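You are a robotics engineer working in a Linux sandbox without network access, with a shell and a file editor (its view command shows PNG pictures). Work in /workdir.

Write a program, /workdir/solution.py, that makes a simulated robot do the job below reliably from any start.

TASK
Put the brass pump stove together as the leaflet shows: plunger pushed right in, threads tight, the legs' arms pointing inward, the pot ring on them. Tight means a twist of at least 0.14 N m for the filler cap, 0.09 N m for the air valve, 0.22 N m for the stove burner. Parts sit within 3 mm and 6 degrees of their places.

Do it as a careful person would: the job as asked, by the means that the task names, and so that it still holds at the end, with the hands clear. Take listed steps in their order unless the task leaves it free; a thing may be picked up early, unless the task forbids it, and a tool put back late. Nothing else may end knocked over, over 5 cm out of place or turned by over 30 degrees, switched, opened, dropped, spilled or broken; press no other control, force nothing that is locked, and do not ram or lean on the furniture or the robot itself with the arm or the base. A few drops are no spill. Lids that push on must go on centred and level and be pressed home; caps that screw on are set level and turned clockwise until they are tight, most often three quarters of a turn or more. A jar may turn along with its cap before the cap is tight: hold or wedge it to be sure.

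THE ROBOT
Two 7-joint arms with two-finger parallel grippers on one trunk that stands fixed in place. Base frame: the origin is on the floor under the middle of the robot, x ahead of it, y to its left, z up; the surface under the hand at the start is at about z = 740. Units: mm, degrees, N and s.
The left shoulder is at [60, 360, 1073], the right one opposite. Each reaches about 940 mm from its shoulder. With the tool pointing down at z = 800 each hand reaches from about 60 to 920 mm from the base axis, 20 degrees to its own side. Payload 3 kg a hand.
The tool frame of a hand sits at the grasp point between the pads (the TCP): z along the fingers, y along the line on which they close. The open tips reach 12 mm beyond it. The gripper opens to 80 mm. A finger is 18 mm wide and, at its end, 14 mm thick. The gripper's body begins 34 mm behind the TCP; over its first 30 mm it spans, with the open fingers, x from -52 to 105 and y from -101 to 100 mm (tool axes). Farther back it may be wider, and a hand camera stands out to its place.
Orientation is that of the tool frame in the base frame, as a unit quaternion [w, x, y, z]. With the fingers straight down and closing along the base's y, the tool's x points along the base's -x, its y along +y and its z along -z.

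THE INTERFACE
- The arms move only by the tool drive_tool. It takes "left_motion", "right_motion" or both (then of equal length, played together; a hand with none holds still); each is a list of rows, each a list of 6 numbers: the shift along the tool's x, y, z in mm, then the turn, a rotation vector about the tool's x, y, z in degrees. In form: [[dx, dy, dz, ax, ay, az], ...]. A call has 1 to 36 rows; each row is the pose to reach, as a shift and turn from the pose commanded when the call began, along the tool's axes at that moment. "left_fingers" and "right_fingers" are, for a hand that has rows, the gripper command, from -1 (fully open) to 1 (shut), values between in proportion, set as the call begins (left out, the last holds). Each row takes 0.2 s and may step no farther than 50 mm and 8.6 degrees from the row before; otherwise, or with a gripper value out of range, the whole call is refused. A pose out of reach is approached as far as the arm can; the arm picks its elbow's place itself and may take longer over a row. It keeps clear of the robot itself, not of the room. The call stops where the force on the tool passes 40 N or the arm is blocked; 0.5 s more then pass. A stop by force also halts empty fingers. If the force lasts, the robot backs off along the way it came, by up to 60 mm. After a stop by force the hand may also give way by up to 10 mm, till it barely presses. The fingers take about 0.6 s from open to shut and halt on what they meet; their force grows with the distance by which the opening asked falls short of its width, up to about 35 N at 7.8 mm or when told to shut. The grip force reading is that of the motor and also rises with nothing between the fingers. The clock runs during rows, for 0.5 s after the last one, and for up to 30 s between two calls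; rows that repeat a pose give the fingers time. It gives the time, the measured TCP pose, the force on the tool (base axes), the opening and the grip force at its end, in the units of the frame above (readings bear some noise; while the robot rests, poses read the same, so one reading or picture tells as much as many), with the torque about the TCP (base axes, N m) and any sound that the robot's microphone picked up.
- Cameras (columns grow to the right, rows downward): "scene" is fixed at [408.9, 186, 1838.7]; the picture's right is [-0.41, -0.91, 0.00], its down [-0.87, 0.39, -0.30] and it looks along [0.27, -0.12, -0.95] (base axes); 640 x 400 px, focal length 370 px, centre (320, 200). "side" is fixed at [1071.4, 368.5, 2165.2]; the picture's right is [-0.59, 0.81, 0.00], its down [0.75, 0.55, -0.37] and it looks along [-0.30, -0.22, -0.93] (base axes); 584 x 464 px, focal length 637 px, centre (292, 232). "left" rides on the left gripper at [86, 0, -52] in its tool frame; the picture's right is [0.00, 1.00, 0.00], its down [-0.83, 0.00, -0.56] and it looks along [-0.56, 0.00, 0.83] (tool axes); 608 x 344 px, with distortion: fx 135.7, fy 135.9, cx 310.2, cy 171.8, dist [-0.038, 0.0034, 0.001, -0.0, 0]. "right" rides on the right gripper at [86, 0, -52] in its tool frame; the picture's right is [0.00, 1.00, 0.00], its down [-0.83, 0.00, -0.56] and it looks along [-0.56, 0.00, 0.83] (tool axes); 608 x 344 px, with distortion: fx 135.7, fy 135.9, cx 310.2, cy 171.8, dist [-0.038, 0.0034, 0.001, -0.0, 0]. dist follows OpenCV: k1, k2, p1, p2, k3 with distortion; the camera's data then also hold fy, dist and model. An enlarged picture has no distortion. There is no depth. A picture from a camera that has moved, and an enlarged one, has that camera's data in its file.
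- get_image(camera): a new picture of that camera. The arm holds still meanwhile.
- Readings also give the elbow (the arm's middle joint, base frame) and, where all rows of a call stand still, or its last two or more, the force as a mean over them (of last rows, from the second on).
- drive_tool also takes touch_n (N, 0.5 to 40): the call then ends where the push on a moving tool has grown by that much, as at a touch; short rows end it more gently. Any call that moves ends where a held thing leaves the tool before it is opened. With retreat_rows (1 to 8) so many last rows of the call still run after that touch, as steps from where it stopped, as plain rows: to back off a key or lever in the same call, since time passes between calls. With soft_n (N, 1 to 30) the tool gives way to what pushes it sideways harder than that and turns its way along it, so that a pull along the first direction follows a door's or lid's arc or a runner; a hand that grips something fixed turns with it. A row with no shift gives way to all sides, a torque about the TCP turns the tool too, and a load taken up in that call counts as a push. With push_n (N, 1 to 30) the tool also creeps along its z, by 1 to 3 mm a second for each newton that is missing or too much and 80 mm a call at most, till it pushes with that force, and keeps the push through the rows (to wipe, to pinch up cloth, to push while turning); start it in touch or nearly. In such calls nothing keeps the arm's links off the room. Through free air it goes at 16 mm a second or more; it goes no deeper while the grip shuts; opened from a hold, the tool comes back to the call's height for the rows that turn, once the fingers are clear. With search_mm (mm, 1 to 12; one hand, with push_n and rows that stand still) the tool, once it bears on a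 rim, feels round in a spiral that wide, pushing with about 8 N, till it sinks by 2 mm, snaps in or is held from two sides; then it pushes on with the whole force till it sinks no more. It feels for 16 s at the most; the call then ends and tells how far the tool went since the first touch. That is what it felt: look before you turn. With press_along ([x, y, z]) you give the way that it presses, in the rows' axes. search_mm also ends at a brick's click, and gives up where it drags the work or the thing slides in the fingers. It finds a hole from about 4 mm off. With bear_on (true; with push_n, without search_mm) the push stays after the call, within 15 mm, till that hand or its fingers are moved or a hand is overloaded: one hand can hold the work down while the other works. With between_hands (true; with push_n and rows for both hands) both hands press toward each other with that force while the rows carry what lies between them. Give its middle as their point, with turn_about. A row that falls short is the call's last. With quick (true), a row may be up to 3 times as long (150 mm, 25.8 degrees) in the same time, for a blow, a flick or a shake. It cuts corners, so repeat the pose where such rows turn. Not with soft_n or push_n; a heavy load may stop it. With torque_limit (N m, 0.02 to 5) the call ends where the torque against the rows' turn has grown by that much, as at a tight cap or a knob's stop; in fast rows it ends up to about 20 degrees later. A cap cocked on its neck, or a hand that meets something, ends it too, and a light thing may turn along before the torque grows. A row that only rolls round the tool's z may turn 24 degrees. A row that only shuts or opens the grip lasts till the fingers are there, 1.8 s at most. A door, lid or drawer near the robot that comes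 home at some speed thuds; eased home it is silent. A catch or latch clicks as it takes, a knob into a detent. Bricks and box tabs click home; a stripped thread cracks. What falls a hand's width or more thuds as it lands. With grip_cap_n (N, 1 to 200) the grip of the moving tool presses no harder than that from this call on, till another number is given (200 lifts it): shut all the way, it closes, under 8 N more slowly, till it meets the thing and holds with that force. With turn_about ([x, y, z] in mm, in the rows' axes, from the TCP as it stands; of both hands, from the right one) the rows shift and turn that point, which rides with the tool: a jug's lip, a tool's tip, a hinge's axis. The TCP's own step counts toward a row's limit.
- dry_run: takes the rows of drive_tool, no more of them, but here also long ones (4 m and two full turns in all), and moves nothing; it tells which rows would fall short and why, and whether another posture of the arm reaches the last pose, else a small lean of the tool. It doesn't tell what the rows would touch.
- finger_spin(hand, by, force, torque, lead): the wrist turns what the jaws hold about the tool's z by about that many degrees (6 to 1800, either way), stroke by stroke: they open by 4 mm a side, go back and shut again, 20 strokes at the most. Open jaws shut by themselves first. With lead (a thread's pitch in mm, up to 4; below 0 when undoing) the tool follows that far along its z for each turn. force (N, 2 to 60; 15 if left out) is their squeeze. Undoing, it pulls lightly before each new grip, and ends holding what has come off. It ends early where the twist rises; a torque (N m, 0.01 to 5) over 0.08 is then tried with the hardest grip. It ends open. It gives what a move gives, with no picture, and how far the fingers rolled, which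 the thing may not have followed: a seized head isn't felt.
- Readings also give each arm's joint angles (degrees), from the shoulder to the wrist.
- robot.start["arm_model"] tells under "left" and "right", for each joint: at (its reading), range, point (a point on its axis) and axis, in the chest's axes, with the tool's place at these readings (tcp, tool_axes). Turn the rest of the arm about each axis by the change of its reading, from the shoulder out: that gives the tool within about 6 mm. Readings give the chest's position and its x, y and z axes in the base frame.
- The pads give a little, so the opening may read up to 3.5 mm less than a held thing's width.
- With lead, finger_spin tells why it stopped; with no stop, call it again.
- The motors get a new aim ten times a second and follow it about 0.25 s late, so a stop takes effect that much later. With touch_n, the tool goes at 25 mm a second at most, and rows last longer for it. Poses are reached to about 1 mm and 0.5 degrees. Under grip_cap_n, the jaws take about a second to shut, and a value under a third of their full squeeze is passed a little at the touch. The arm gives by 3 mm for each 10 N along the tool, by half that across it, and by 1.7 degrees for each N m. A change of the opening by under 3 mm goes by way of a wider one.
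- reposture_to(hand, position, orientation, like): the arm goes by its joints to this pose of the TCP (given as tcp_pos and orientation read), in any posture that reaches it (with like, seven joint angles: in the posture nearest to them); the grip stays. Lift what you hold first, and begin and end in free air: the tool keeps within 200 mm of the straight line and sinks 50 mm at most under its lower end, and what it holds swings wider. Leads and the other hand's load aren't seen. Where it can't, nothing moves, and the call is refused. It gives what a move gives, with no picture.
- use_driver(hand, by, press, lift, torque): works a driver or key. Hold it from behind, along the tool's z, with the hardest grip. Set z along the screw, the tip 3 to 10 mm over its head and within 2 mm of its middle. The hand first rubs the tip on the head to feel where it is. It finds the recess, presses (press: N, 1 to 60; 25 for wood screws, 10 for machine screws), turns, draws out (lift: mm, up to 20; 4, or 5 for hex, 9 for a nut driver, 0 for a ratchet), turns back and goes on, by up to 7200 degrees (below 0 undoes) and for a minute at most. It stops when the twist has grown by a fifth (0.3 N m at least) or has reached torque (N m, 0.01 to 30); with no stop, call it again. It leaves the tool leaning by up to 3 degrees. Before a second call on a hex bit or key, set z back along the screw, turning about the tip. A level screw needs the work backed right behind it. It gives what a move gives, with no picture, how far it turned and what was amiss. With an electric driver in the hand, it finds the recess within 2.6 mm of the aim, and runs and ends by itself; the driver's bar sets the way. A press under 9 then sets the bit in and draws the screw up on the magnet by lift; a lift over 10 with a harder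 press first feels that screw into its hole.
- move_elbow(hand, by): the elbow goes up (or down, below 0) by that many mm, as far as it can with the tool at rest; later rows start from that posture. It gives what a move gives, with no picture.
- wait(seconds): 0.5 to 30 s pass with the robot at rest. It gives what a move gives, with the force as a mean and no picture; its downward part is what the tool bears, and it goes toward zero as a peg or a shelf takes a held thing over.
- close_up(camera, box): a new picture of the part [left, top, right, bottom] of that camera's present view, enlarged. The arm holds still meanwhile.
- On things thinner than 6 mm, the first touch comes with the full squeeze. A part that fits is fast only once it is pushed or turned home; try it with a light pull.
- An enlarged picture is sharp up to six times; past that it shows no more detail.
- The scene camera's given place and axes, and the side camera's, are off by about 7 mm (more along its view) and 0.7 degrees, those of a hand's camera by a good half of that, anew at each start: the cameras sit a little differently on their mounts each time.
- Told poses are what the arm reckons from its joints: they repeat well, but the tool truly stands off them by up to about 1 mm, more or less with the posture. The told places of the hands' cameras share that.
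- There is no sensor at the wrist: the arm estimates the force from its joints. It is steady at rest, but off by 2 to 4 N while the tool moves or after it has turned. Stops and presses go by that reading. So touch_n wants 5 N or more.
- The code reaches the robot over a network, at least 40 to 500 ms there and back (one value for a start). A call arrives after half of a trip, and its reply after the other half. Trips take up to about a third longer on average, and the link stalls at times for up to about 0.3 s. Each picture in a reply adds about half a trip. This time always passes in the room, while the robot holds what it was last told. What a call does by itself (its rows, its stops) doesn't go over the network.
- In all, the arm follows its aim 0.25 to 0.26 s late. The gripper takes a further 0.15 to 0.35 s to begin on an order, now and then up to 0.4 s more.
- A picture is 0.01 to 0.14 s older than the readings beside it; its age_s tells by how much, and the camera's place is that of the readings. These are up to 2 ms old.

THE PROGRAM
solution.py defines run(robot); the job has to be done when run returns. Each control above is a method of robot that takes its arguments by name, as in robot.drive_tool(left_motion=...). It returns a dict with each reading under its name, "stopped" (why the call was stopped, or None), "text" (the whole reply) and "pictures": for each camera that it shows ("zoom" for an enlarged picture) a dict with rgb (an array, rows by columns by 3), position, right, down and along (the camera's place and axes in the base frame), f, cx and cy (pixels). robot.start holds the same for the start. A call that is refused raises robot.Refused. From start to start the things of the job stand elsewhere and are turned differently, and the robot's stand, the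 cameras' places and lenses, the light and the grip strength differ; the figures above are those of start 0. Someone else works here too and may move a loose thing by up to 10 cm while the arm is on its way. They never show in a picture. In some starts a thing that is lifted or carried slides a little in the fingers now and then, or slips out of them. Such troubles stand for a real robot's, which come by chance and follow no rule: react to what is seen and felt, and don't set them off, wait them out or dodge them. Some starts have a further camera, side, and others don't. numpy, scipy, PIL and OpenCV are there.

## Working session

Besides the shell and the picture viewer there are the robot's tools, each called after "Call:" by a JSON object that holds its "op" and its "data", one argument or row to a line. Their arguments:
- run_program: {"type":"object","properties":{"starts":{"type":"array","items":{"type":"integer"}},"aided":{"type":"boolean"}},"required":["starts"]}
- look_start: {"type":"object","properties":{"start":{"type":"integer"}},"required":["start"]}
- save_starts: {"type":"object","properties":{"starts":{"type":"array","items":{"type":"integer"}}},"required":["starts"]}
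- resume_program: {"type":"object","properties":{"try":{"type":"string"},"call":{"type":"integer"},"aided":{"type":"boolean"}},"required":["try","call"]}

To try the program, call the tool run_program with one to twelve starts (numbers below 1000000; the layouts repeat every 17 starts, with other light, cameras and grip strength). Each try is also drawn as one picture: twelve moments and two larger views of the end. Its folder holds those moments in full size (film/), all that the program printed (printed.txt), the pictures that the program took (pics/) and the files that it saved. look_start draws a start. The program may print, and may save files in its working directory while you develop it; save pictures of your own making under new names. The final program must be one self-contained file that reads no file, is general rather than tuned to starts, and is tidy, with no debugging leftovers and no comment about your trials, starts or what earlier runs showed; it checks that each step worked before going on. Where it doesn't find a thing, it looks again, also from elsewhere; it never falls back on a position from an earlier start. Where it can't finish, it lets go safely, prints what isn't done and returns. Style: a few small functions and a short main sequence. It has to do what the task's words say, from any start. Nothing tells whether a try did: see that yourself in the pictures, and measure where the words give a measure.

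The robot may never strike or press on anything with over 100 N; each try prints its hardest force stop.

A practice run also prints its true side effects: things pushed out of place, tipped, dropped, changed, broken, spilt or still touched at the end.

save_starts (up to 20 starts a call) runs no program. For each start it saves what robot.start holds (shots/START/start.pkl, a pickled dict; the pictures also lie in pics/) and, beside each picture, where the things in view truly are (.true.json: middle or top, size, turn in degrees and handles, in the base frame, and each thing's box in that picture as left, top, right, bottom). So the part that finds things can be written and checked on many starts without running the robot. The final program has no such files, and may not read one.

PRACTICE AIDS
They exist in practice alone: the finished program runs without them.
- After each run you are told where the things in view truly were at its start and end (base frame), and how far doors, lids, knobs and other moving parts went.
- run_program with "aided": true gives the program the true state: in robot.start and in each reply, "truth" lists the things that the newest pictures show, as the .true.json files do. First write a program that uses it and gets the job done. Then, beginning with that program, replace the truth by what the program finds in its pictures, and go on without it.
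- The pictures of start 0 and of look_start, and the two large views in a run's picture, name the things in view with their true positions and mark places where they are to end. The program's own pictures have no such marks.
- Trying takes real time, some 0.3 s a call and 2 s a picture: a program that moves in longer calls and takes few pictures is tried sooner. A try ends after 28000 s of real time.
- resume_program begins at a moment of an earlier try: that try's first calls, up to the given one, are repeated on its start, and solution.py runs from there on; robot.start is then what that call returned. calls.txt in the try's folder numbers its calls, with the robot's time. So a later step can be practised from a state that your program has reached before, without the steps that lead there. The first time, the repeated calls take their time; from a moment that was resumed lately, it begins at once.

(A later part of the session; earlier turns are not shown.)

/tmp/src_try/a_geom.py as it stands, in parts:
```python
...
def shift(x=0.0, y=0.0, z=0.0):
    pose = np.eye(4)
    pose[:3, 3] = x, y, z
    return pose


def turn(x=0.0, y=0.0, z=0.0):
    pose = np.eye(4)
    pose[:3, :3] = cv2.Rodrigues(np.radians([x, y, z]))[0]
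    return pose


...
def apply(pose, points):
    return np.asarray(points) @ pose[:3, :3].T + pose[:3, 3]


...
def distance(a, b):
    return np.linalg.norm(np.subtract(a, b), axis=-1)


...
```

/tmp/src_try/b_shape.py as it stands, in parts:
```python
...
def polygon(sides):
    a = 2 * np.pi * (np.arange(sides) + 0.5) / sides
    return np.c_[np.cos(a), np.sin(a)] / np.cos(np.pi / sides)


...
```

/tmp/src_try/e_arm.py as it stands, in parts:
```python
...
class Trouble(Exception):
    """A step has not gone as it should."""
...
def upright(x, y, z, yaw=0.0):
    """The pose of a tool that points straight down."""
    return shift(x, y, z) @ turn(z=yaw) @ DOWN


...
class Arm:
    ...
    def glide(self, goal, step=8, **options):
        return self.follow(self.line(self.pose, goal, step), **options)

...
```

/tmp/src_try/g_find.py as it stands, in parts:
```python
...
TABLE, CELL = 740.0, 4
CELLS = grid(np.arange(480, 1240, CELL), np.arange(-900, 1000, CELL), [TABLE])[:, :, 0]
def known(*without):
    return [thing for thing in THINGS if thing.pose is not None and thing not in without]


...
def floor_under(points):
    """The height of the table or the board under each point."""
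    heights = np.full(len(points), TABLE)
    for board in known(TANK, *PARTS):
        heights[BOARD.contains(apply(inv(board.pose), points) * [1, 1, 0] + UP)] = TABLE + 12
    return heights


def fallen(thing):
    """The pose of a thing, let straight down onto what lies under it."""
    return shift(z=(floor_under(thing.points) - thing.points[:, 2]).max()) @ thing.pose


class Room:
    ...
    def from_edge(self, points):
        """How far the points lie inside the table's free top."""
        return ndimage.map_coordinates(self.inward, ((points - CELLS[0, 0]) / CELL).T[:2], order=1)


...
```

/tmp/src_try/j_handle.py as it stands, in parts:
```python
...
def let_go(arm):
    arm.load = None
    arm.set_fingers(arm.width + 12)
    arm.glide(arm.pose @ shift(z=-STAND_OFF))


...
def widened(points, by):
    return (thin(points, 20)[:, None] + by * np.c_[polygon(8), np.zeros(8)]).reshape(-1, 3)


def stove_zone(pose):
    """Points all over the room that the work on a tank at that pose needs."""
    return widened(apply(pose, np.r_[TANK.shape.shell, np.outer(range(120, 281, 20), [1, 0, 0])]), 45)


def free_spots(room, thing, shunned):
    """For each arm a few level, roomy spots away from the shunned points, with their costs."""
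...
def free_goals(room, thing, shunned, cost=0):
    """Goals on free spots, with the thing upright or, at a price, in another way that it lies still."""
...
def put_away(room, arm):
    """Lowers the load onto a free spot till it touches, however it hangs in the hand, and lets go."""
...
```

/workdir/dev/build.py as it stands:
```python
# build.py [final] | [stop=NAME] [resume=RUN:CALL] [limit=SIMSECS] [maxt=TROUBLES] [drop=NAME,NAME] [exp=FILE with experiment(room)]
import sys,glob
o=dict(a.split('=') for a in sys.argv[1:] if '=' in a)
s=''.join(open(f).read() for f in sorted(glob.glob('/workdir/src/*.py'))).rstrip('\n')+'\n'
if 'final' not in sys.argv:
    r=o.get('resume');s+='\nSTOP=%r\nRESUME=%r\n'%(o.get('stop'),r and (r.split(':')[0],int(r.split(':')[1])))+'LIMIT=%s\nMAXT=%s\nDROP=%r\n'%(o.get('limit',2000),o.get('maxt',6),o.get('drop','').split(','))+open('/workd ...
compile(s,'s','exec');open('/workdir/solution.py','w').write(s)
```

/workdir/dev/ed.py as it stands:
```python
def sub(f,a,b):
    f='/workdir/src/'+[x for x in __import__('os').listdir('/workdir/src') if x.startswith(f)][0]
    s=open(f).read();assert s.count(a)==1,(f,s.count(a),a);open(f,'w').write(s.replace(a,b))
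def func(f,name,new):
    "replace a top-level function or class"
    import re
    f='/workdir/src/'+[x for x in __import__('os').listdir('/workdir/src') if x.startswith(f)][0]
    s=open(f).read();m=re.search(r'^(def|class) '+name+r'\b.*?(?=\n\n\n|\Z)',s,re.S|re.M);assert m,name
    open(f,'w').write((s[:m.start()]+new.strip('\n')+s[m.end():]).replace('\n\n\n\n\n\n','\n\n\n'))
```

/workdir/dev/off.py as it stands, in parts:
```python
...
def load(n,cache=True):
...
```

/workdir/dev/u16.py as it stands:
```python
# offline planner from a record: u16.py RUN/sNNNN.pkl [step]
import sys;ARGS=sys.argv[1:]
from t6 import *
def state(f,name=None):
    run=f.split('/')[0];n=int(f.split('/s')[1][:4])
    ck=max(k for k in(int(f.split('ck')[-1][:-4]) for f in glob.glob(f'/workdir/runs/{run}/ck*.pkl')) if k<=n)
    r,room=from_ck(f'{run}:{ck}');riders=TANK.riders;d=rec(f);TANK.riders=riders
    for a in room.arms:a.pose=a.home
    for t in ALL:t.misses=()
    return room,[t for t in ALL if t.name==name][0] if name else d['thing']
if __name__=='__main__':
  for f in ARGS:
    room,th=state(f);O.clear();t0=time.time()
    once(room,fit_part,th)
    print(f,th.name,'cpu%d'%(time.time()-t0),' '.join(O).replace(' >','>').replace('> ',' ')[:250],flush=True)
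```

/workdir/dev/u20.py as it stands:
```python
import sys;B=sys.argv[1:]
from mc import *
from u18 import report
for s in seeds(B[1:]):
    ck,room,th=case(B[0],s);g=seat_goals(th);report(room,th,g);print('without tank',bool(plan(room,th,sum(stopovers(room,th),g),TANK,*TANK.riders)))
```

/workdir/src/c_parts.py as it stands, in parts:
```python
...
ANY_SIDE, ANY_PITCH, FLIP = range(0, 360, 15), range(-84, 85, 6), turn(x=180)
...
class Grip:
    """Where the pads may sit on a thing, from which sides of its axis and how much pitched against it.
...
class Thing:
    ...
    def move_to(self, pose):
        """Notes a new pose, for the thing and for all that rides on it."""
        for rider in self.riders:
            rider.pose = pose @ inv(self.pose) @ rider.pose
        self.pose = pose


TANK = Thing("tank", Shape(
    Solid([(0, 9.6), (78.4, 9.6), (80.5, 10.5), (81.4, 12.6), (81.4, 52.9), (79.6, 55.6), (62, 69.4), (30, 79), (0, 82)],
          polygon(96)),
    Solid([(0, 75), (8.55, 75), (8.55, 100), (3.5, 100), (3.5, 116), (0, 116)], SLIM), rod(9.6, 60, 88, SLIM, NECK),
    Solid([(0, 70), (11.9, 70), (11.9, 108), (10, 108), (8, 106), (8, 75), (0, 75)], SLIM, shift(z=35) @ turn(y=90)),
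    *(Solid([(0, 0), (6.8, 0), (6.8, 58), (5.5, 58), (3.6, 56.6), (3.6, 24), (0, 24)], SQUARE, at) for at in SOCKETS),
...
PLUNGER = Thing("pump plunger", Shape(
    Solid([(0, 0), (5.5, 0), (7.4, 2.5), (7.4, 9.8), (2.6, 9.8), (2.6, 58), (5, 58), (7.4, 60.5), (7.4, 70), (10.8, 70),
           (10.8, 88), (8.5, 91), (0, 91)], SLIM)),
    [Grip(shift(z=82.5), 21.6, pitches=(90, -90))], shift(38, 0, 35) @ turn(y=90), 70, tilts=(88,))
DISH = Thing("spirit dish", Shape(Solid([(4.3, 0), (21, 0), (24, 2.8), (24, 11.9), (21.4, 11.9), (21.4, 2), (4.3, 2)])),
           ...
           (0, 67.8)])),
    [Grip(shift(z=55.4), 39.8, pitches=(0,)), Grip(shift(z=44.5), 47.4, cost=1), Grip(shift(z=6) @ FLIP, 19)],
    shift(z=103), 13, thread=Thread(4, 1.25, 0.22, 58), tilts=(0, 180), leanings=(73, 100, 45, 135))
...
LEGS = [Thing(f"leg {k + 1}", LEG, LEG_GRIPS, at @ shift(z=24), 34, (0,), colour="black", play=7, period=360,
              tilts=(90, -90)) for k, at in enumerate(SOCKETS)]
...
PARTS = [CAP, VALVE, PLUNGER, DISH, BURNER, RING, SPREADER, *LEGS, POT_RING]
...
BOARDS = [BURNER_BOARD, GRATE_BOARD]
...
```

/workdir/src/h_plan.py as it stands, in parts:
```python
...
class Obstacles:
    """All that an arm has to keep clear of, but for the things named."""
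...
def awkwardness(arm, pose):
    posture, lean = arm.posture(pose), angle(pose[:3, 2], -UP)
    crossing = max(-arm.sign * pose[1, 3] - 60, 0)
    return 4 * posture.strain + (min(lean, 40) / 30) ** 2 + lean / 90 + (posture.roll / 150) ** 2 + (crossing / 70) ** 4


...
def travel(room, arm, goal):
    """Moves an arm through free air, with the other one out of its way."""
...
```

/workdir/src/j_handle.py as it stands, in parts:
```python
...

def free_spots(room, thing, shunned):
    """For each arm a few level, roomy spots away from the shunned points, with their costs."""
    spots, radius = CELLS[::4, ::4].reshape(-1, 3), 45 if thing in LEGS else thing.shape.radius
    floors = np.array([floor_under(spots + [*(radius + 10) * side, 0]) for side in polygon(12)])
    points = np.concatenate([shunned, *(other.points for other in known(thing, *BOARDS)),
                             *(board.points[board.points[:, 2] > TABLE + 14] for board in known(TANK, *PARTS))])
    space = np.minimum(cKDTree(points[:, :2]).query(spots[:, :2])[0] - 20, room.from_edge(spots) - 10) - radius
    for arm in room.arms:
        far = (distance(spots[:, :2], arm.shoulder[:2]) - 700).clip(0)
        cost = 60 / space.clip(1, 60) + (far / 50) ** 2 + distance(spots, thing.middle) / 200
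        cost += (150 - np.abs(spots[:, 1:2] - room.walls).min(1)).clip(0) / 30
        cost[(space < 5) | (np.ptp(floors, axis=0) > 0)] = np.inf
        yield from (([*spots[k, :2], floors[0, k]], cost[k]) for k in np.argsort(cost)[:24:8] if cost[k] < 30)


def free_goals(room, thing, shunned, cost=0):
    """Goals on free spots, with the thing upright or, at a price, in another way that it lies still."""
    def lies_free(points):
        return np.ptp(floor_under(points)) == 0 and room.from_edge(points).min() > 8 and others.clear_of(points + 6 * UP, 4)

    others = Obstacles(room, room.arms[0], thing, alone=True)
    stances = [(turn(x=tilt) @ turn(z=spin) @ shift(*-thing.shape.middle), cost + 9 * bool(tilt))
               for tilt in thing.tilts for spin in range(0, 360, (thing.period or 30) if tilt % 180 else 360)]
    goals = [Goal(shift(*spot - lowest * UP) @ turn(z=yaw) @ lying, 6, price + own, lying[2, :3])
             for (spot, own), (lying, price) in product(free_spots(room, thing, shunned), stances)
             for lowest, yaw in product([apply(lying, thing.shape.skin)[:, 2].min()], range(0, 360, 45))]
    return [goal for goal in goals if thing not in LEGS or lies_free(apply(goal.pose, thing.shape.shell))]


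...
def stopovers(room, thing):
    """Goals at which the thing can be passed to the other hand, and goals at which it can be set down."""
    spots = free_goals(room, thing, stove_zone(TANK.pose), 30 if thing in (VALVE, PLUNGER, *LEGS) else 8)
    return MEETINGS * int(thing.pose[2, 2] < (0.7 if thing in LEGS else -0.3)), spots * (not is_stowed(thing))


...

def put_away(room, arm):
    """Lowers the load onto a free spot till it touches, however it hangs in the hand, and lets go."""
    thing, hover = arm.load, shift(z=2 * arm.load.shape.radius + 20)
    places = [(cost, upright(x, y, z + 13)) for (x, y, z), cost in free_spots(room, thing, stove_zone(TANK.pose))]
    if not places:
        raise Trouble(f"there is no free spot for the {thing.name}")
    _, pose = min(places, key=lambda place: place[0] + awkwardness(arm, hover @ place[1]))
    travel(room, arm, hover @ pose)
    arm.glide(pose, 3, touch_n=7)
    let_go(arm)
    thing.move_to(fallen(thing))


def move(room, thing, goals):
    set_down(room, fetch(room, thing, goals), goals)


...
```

```bash
cd /workdir; cat /tmp/mc1 | grep -vE "OK" | cut -c1-170; grep -c OK /tmp/mc1; for s in 69 74 84 73; do python dev/lg.py 042_start$s | awk '/^#.*(PLUNGER|LEG 3|POT RING)/{p=1;n=0} /^#.*(DISH|LEG [12]|PLACE_TANK|END)/{p=0} /^==/{print} p&&n++<11' | cut -c1-240; done
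```

```text
plunger 0 FAIL 57:396 (698,-276) cpu41 nudge[ 735. -214.] nudge- NOGRASP pump plunger nudge- NOGRASP pump plunger
plunger 1 FAIL 28:362 (669,-322) cpu19 nudge[ 739. -341.] nudge[ 739. -269.] nudge- NOGRASP pump plunger nudge- NOGRASP pump plunger
plunger 11 FAIL 2:337 (683,-309) cpu3 nudge- NOGRASP pump plunger nudge- NOGRASP pump plunger
valve 5 FAIL 31:199 (597,384) cpu280 valv:L>* valv:L^7>^7* valv:L^7>^7* valv:L^7>^7* valv:L^7 NOHOLD air valve>^7* valv:L^7>^7* valv:L^7>^7* valv:L^7>^7* valv:L^7>^7* NOH
burner 4 FAIL 31:308 (924,-64) cpu52 nudge- NOGRASP burner nudge- NOGRASP burner
burner 6 FAIL 9:383 (760,-304) cpu96 nudge- NOGRASP burner nudge- NOGRASP burner
burner 8 FAIL 31:308 (861,-29) cpu371 nudge- NOGRASP burner nudge- NOGRASP burner
37
== 042_start69
#266 439s PLUNGER; take burner R^0; low0.7; take plunger R^0; DROP plunger 7 13 [663.1 9.6 921.4]
  #305 inspect plunger False sh 0.42/0.19/0.15 [661.7 45.9 750.6] tilt90 yaw2 d0 ERR[42.7 188.9 -6.4] tilt 90/77; take plunger L^12; low1.6; take plunger L^4
  #354 stop stopped in row 8 (left hand): the held thing left the tool; the commanded p; take plunger L^5; low2.0; take plunger L^3
  #389 stop stopped in row 8 (left hand): the held thing left the tool; the commanded p; take plunger L^4; low1.5; take plunger L^3
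  #424 stop stopped in row 1 (left hand): the held thing left the tool; the commanded p; take plunger L^3; low1.7; take plunger L^3; low1.8; take plunger L^3; low1.7; take plunger L^4; low1.2; take plunger L^3
  #513 !! Trouble: no hand can get a good hold of the plunger.; low1.2; take plunger L^4; low0.4; take plunger L^3; low1.0; nudge plunger [676.2 583.5 750.7]; nudged True; take plunger L^3; low1.3; take plunger L^4
  #600 !! Trouble: no hand can get a good hold of the plunger.; put_away plunger; take plunger L^4; low2.1; take plunger L^3; low1.5; take plunger L^3; low1.5; take plunger L^4; low1.6; take plunger L^4
  #692 !! Trouble: no hand can get a good hold of the plunger.; low0.8; take plunger L^4; low1.4; take plunger L^3; low2.0; take plunger L^3; low1.5; take plunger L^3; low2.0
  #781 !! Trouble: no hand can get a good hold of the plunger.; GAVE UP plunger
#995 2026s LEG 3; nudge leg 3 [656.2 -71.3 743.8]; nudged False
  #995 !! Trouble: no hand can get at the leg 3.; nudge leg 3 [656.1 -71.2 743.8]; nudged False
  #1008 !! Trouble: no hand can get at the leg 3.; nudge leg 3 [656.1 -71.2 744.1]; nudged False
  #1020 !! Trouble: no hand can get at the leg 3.
== 042_start74
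#286 561s PLUNGER; take plunger R^0; DROP plunger 8 13 [713.1 -78.8 930.3]
  #308 inspect plunger False sh 0.60/0.42/0.40 [724.9 -43.3 750.8] tilt90 yaw-18 d0 ERR[-33.1 208.7 -11.2] tilt 90/87; take plunger R^3; low-0.8; seat[0 0.2 0.4]
#571 1268s LEG 3; take leg 3 R^9; low-0.9; seat[-0.2 0.1 0.4]
#587 1311s POT RING; take pot ring L^0; DROP pot ring 16 21 [623.7 -47.7 975.9]
  #610 inspect pot ring False sh 0.75/0.73/0.73 [691.9 -31.7 746.8] tilt0 yaw-86 d0 ERR[35.9 -113.7 -37.2] tilt 0/31 yaw23.5; take pot ring R^31
  #642 sight_load pot ring sh 0.09/0.09 d [0 0 0] [0 0 0] ERR[2.3 -3. 20.3] tilt 0/16 yaw0.5
  #642 !! Trouble: the pot ring is not where it was thought to be.
  #648 inspect tank False sh 0.47/0.42/0.40 [690.6 -32.4 798.] tilt0 yaw-86 d0 ERR[17.9 -34. 0] tilt 0/0 yaw-32.4
  #670 sight_load pot ring sh 0.09/0.08 d [0 0 0] [0 0 0] ERR[1.5 -2.9 19.4] tilt 0/15 yaw0.6
  #670 !! Trouble: the pot ring is not where it was thought to be.; put_away pot ring
  #670 !! Trouble: there is no free way for the right arm.
  #678 sight_load pot ring sh 0.09/0.09 d [0 0 0] [0 0 0] ERR[2.1 -2.4 18.9] tilt 0/15 yaw0.8
  #678 !! Trouble: the pot ring is not where it was thought to be.
  #686 sight_load pot ring sh 0.08/0.13 d [0 0 0] [0 0 0] ERR[1.9 -3.4 18.6] tilt 0/16 yaw0.5
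== 042_start84
#411 764s PLUNGER; take burner R^6; low0.4; take plunger R^0; DROP plunger 1 14 [676. -226.2 865.3]
  #452 inspect plunger False sh 0.15/0.14/0.14 [681. -190.1 762.7] tilt90 yaw-8 d0 ERR[12. 92.9 -4.3] tilt 90/96; take plunger R^7; low66.0
  #485 stop stopped in row 3 (right hand): it sank and bears again, or is held from two
  #485 search ['the right tool went since the first touch: [13.2, 65.0, 0.4]']; seat[0.2 0.3 0.2]
== 042_start73
#331 740s PLUNGER; take plunger R^0; DROP plunger 0 13 [661.7 -243.5 861.2]
  #353 inspect plunger False sh 0.22/0.19/0.18 [658.8 -206.3 762.8] tilt90 yaw4 d0 ERR[3.8 73.7 -4.2] tilt 90/96; take plunger R^7; low65.1
  #386 stop stopped in row 3 (right hand): it sank and bears again, or is held from two
  #386 search ['the right tool went since the first touch: [-4.1, 65.9, 0.1]']
  #391 check_seat plunger sh 0.64/0.61 d [0.2 -0.4 0] [1.3 -0.5 0.4] ERR[0.1 2.8 -0.2] tilt 91/90; seat[0 0.2 0.6]
#599 1363s LEG 3; nudge leg 3 [858.6 52.4 745.6]; nudged False
  #599 !! Trouble: no hand can get at the leg 3.
  #610 inspect leg 3 True sh 0.79/0.75/0.75 [858.4 52.5 746.1] tilt90 yaw-23 d1 ERR[-0.1 1.5 3.3] tilt 90/90 yaw0.4; nudge leg 3 [858.4 52.5 746.1]; nudged False
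  #610 !! Trouble: no hand can get at the leg 3.
  #622 inspect leg 3 True sh 0.80/0.76/0.75 [858.4 52.4 745.7] tilt91 yaw-22 d0 ERR[-0.1 1.3 2.8] tilt 91/90 yaw0.5; nudge leg 3 [858.4 52.4 745.7]; nudged False
  #622 !! Trouble: no hand can get at the leg 3.
  #634 inspect leg 3 True sh 0.77/0.73/0.73 [857.7 53. 747.1] tilt91 yaw-22 d2 ERR[-0.9 1.7 4.] tilt 91/90 yaw0.9; nudge leg 3 [857.7 53. 747.1]; nudged False
  #634 !! Trouble: no hand can get at the leg 3.; nudge leg 3 [859. 51.8 744.7]; nudged False
  #646 !! Trouble: no hand can get at the leg 3.
  #658 inspect leg 3 True sh 0.80/0.76/0.76 [858.6 52.4 745.6] tilt90 yaw-23 d1 ERR[0.1 1.3 2.7] tilt 90/90 yaw0.4; nudge leg 3 [858.6 52.4 745.6]; nudged False
  #658 !! Trouble: no hand can get at the leg 3.
#682 1730s POT RING; take pot ring L^0; SOUND heard: thud; DROP pot ring 6 22 [721.8 187.9 968.1]; take pot ring L^0; low-0.6
  #722 check_seat pot ring sh 0.05/0.09 d [0 0 0] [0 0 0] ERR[96.9 176.6 182.8] tilt 1/13 yaw21.3
  #722 !! Trouble: the pot ring is not where it was thought to be.
  #733 inspect pot ring False sh 0.81/0.80/0.73 [671.9 -23.4 933.8] tilt1 yaw-27 d0 ERR[96.9 176.6 182.8] tilt 1/13 yaw21.3
  #755 inspect pot ring False sh 0.44/0.36/0.35 [782.4 59.9 912.5] tilt143 yaw-89 d0 ERR[207.4 259.9 161.5] tilt 143/13 yaw19.4
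  #787 inspect pot ring False sh 0.69/0.69/0.69 [575.8 -199.4 750.9] tilt173 yaw-134 d0 ERR[0.8 0.6 -0.1] tilt 173/13 yaw-25.5
  #809 inspect pot ring False sh 0.70/0.70/0.70 [573.4 -198.8 758.2] tilt3 yaw72 d0 ERR[-1.6 1.2 7.2] tilt 3/13 yaw0.3
  #844 inspect pot ring False sh 0.71/0.71/0.71 [573.4 -198.8 758.2] tilt3 yaw72 d0 ERR[-1.6 1.2 7.2] tilt 3/13 yaw0.3
  #844 !! Trouble: the pot ring is nowhere to be seen.
```

```bash
cd /workdir; for s in 74 78 83 84; do python dev/lg.py 042_start$s | awk '/^#.*(LEG [23])/{p=1} /^#.*(POT RING|END)/{p=0} /^==/{print} p&&n++<13' | cut -c1-200; done; python dev/lg.py 042_start78 | grep -A3 " CAP" | cut -c1-200; python dev/lg.py '042_*' | grep END; python dev/lg.py 042_start69 | grep -A2 " SPREADER" | cut -c1-200
```

```text
== 042_start74
#510 1082s LEG 2; take leg 2 R^2; SOUND heard: thud; DROP leg 2 17 30 [703.8 5.4 1127.]
  #533 inspect leg 2 False sh 0.30/0.21/0.19 [703.8 6.7 826.] tilt0 yaw82 d0 ERR[-48.4 43.6 -24.1] tilt 0/2 yaw109.1; take leg 2 R^8; low-0.1; seat[-0.2 2. 0.7]
#571 1268s LEG 3; take leg 3 R^9; low-0.9; seat[-0.2 0.1 0.4]
== 042_start78
#553 937s LEG 2; take leg 2 R^8; SOUND heard: thud; DROP leg 2 6 34 [807.5 -257. 1158.2]
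  #574 inspect leg 2 False sh 0.54/0.52/0.51 [810.4 -257.6 838.] tilt1 yaw12 d0 ERR[-26.3 48.4 -16.4] tilt 1/11 yaw11.4; take leg 2 R^17; low-0.5; seat[-0.9 2. 0.5]
#610 1082s LEG 3; take leg 3 R^8; low-1.1; seat[-0.9 3.1 1.3]
== 042_start83
#597 1235s LEG 2; take leg 2 R^8; SOUND heard: thud; DROP leg 2 5 22 [791.6 -116.4 1017.3]
  #620 inspect leg 2 False sh 0.39/0.37/0.34 [791.3 -116.2 838.] tilt0 yaw25 d0 ERR[61.1 -104.9 -12.] tilt 0/2 yaw74.6
  #641 inspect leg 2 True sh 0.65/0.64/0.64 [746.1 -247.2 755.9] tilt90 yaw104 d1 ERR[-0.4 -0.7 4.] tilt 90/90 yaw-0.2; take leg 2 R^8; low0.5; seat[-0.4 0.7 0.4]
#657 1377s LEG 3; take leg 3 R^8
  #660 sight leg 3 sh 0.37/0.37 d [1. 0.2 0] [0 0 -0.1] ERR[0.6 -0.4 4.] tilt 90/90 yaw-0.3; take leg 3 L^90; low-0.2; seat[-0.2 1.3 0.7]
== 042_start84
#669 1300s LEG 2; take leg 2 R^14; SOUND heard: thud; DROP leg 2 6 34 [844.8 -337.3 1167.5]; take leg 2 R^14
  #700 sight_load leg 2 sh 0.48/0.60 d [-0.6 2.9 -10] [2.4 -0.4 0] ERR[-0.3 1.6 3.3] tilt 2/0 yaw-0.1; low37.3
  #705 search ['the right tool went since the first touch: [-0.6, -0.9, -1.1]']
  #708 sight_load leg 2 sh 0.62/0.69 d [0 -0.1 -0.5] [-0.2 0 0.1] ERR[0.4 2.4 1.] tilt 0/3 yaw0.2; low35.7
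  #713 search ['the right tool went since the first touch: [-0.8, 0.1, -1.1]']; low34.3
  #721 search ['the right tool went since the first touch: [-1.4, 0.4, -1.2]']
  #722 !! Trouble: the leg 2 does not go into its place.
  #729 stop stopped in row 24 (right hand): the held thing left the tool; the commanded; SOUND heard: thud, thud; SOUND heard: thud
  #742 inspect leg 2 False sh 0.31/0.25/0.23 [685. -13.1 825.8] tilt4 yaw60 d0 ERR[-82.7 6.8 -23.1] tilt 4/2 yaw102.0
  #835 !! Trouble: the leg 2 is nowhere to be seen.
  #846 inspect leg 2 False sh 0.40/0.27/0.25 [685. -13.1 825.8] tilt4 yaw60 d0 ERR[-82.7 6.8 -23.1] tilt 4/2 yaw102.0
  #939 !! Trouble: the leg 2 is nowhere to be seen.
  #950 inspect leg 2 False sh 0.37/0.36/0.34 [685. -13.1 825.8] tilt4 yaw60 d0 ERR[-82.7 6.8 -23.1] tilt 4/2 yaw102.0
#150 252s CAP; take cap L^0
  #158 stop stopped in row 14 (left hand): the held thing left the tool; the commanded
  #171 inspect cap False sh 0.23/0.18/0.12 [655. 177. 751.] tilt1 yaw-18 d0 ERR[9. -109. -12.] tilt 1/0; take cap L^0; low4.2; seat[4.5 0.2 0.3]; T23; T11; T37; T13; T27; seat[-0.3 0.1 0.3]
#283 436s VALVE; take valve L^0; low3.3; seat[3.4 0.3 0.1]; T41; seat[0.2 0.1 0.3]
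#1021 2138s END CPU635 REAL2758
#845 2160s END CPU854 REAL2903
#694 1635s END CPU329 REAL2019
#675 1212s END CPU337 REAL1698
#850 1957s END CPU441 REAL2343
#1178 2628s END CPU2771 REAL5258
#890 1783s SPREADER; take spreader R^24; low2.1
  #903 stop stopped in row 3 (right hand): it sank and bears again, or is held from two
  #903 search ['the right tool went since the first touch: [0.3, 2.1, -2.5]']; seat[-0.8 2.7 0.9]
```

```bash
cd /workdir/dev; python - <<'EOF'
from ed import *
sub('c','''    [Grip(shift(z=82.5), 21.6, pitches=(90, -90))], shift(38, 0, 35) @ turn(y=90), 70, tilts=(88,))''',
'''    [Grip(shift(z=82.5), 21.6, pitches=(90, -90)), Grip(shift(z=82.5), 21.6, pitches=(66, 78, 102, 114), cost=9),
     Grip(shift(z=82.5), 21.6, pitches=(-66, -78, -102, -114), cost=9),
     *(Grip(shift(z=z), width, pitches=(90, -90), cost=22, back=back) for z, width, back in ((8, 14.8, 0), (46, 5.2, 1)))],
    shift(38, 0, 35) @ turn(y=90), 70, tilts=(88,))''')
func('j','free_spots','''def free_spots(room, thing, shunned, radius):
    """For each arm, and for both, a few level, roomy spots away from the shunned points, with their costs."""
    spots = CELLS[::4, ::4].reshape(-1, 3)
    floors = np.array([floor_under(spots + [*(radius + 10) * side, 0]) for side in polygon(12)])
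    points = np.concatenate([shunned, *(other.points for other in known(thing, *BOARDS)),
                             *(board.points[board.points[:, 2] > TABLE + 14] for board in known(TANK, *PARTS))])
    space = np.minimum(cKDTree(points[:, :2]).query(spots[:, :2])[0] - 20, room.from_edge(spots) - 10) - radius
    reaches = [distance(spots[:, :2], arm.shoulder[:2]) for arm in room.arms]
    for reach in reaches + [np.maximum(*reaches)] * (thing is PLUNGER):
        cost = 60 / space.clip(1, 60) + ((reach - 700).clip(0) / 50) ** 2 + distance(spots, thing.middle) / 200
        cost += (150 - np.abs(spots[:, 1:2] - room.walls).min(1)).clip(0) / 30
        cost[(space < 5) | (np.ptp(floors, axis=0) > 0)] = np.inf
        yield from (([*spots[k, :2], floors[0, k]], cost[k]) for k in np.argsort(cost)[:24:8] if cost[k] < 30)
''')
sub('j','''    others = Obstacles(room, room.arms[0], thing, alone=True)
''','''    others, slim = Obstacles(room, room.arms[0], thing, alone=True), thing in (PLUNGER, *LEGS)
    spots = free_spots(room, thing, shunned, thing.shape.radius / (2 if slim else 1))
''')
sub('j','product(free_spots(room, thing, shunned), stances)','product(spots, stances)')
sub('j','if thing not in LEGS or lies_free','if not slim or lies_free')
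sub('j','''    spots = free_goals(room, thing, stove_zone(TANK.pose), 30 if''','''    shunned = widened(TANK.points, 30) if thing is PLUNGER else stove_zone(TANK.pose)
    spots = free_goals(room, thing, shunned, 30 if''')
func('j','put_away','''def put_away(room, arm):
    """Lowers the load onto a free spot till it touches, however it hangs in the hand, and lets go."""
    thing, radius, places = arm.load, arm.load.shape.radius, []
    hover = shift(z=2 * radius + 20)
    for share in (1, 0.5):
        for (x, y, z), cost in free_spots(room, thing, stove_zone(TANK.pose), share * radius):
            pose = upright(x, y, z + 13) @ shift(*-apply(arm.hold, thing.shape.middle)[:2])
            places.append((cost - 20 * share + awkwardness(arm, hover @ pose), pose))
    cost, pose = min(places, key=lambda place: place[0], default=(np.inf, None))
    if np.isinf(cost):
        raise Trouble(f"there is no free spot for the {thing.name}")
    travel(room, arm, hover @ pose)
    arm.glide(pose, 3, touch_n=7)
    let_go(arm)
    thing.move_to(fallen(thing))
''')
EOF
export OMP_NUM_THREADS=1; ls ../runs/042_start69/s03[2-5]*; (timeout 280 python mc.py plunger 0 1 11 > /tmp/a & timeout 280 python u16.py 042_start69/$(cd ../runs/042_start69; ls s03[2-3]* | head -1) > /tmp/b; timeout 100 python u20.py burner 6 | cut -c1-600 >> /tmp/b;  wait; cat /tmp/a /tmp/b)
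```

```text
../runs/042_start69/s0328.pkl
../runs/042_start69/s0332.pkl
../runs/042_start69/s0338.pkl
../runs/042_start69/s0348.pkl
../runs/042_start69/s0351.pkl
plunger 0 OK 57:396 (698,-276) cpu8 tank:L plun:R^21>^28
plunger 1 OK 28:362 (669,-322) cpu7 plun:R!>* plun:R!>
plunger 11 OK 2:337 (683,-309) cpu8 ring:R>* plun:R^13>^13 plun:R>
042_start69/s0328.pkl pump plunger cpu3 plun:R^17>^23
burner [ 760.1  -304.98  771.68] [ 0.05 -0.95  0.29] tank [649.52  17.21] -70.74489325997253
r0 box3@0:4; r12 box3@0:18; r24 box0@0:2; r24 box3@0:20; r36 box0@0:10; r36 box3@0:9; r36 table7@0:3; r48 box3@0:6; r48 table3@0:11; r48 table7@0:12; r60 box3@0:4; r60 table3@0:19; r60 table5@0:2; r60 table7@0:10; r72 table3@0:57; r72 table5@0:9; r72 table7@0:21; r84 table3@0:7; r84 table4@0:16; r84 table5@0:6; r84 table7@0:12; r96 table4@0:16; r96 table5@0:1; r96 table7@0:5

without tank False
```

```bash
cd /workdir/dev; python - <<'EOF'
from ed import *
sub('c','''Grip(shift(z=6) @ FLIP, 19)],''','''Grip(shift(z=6) @ FLIP, 19),
     *(Grip(shift(z=34) @ turn(x=face), 67.8, (0, 180), cost=20, back=3) for face in (90, -90))],''')
EOF
export OMP_NUM_THREADS=1; (timeout 200 python mc.py burner 6 > /tmp/a & timeout 200 python t6.py 5 > /tmp/b;  wait; cat /tmp/a /tmp/b | cut -c1-300); cd ..; python dev/build.py
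```

```text
burner 6 FAIL 9:383 (760,-304) cpu86 nudge- NOGRASP burner nudge- NOGRASP burner
5 cpu38 sim780 burn:L^42>^30(640,460,-45) spre:R>(704,-468,-45) tank:R tank:R cap:L valv:L^5>^6 plun:R dish:L^8>^24 burn:L ring:R spre:R 1:R^7>^5 2:R^7>^6 3:R^7>^6 pot:L>
```

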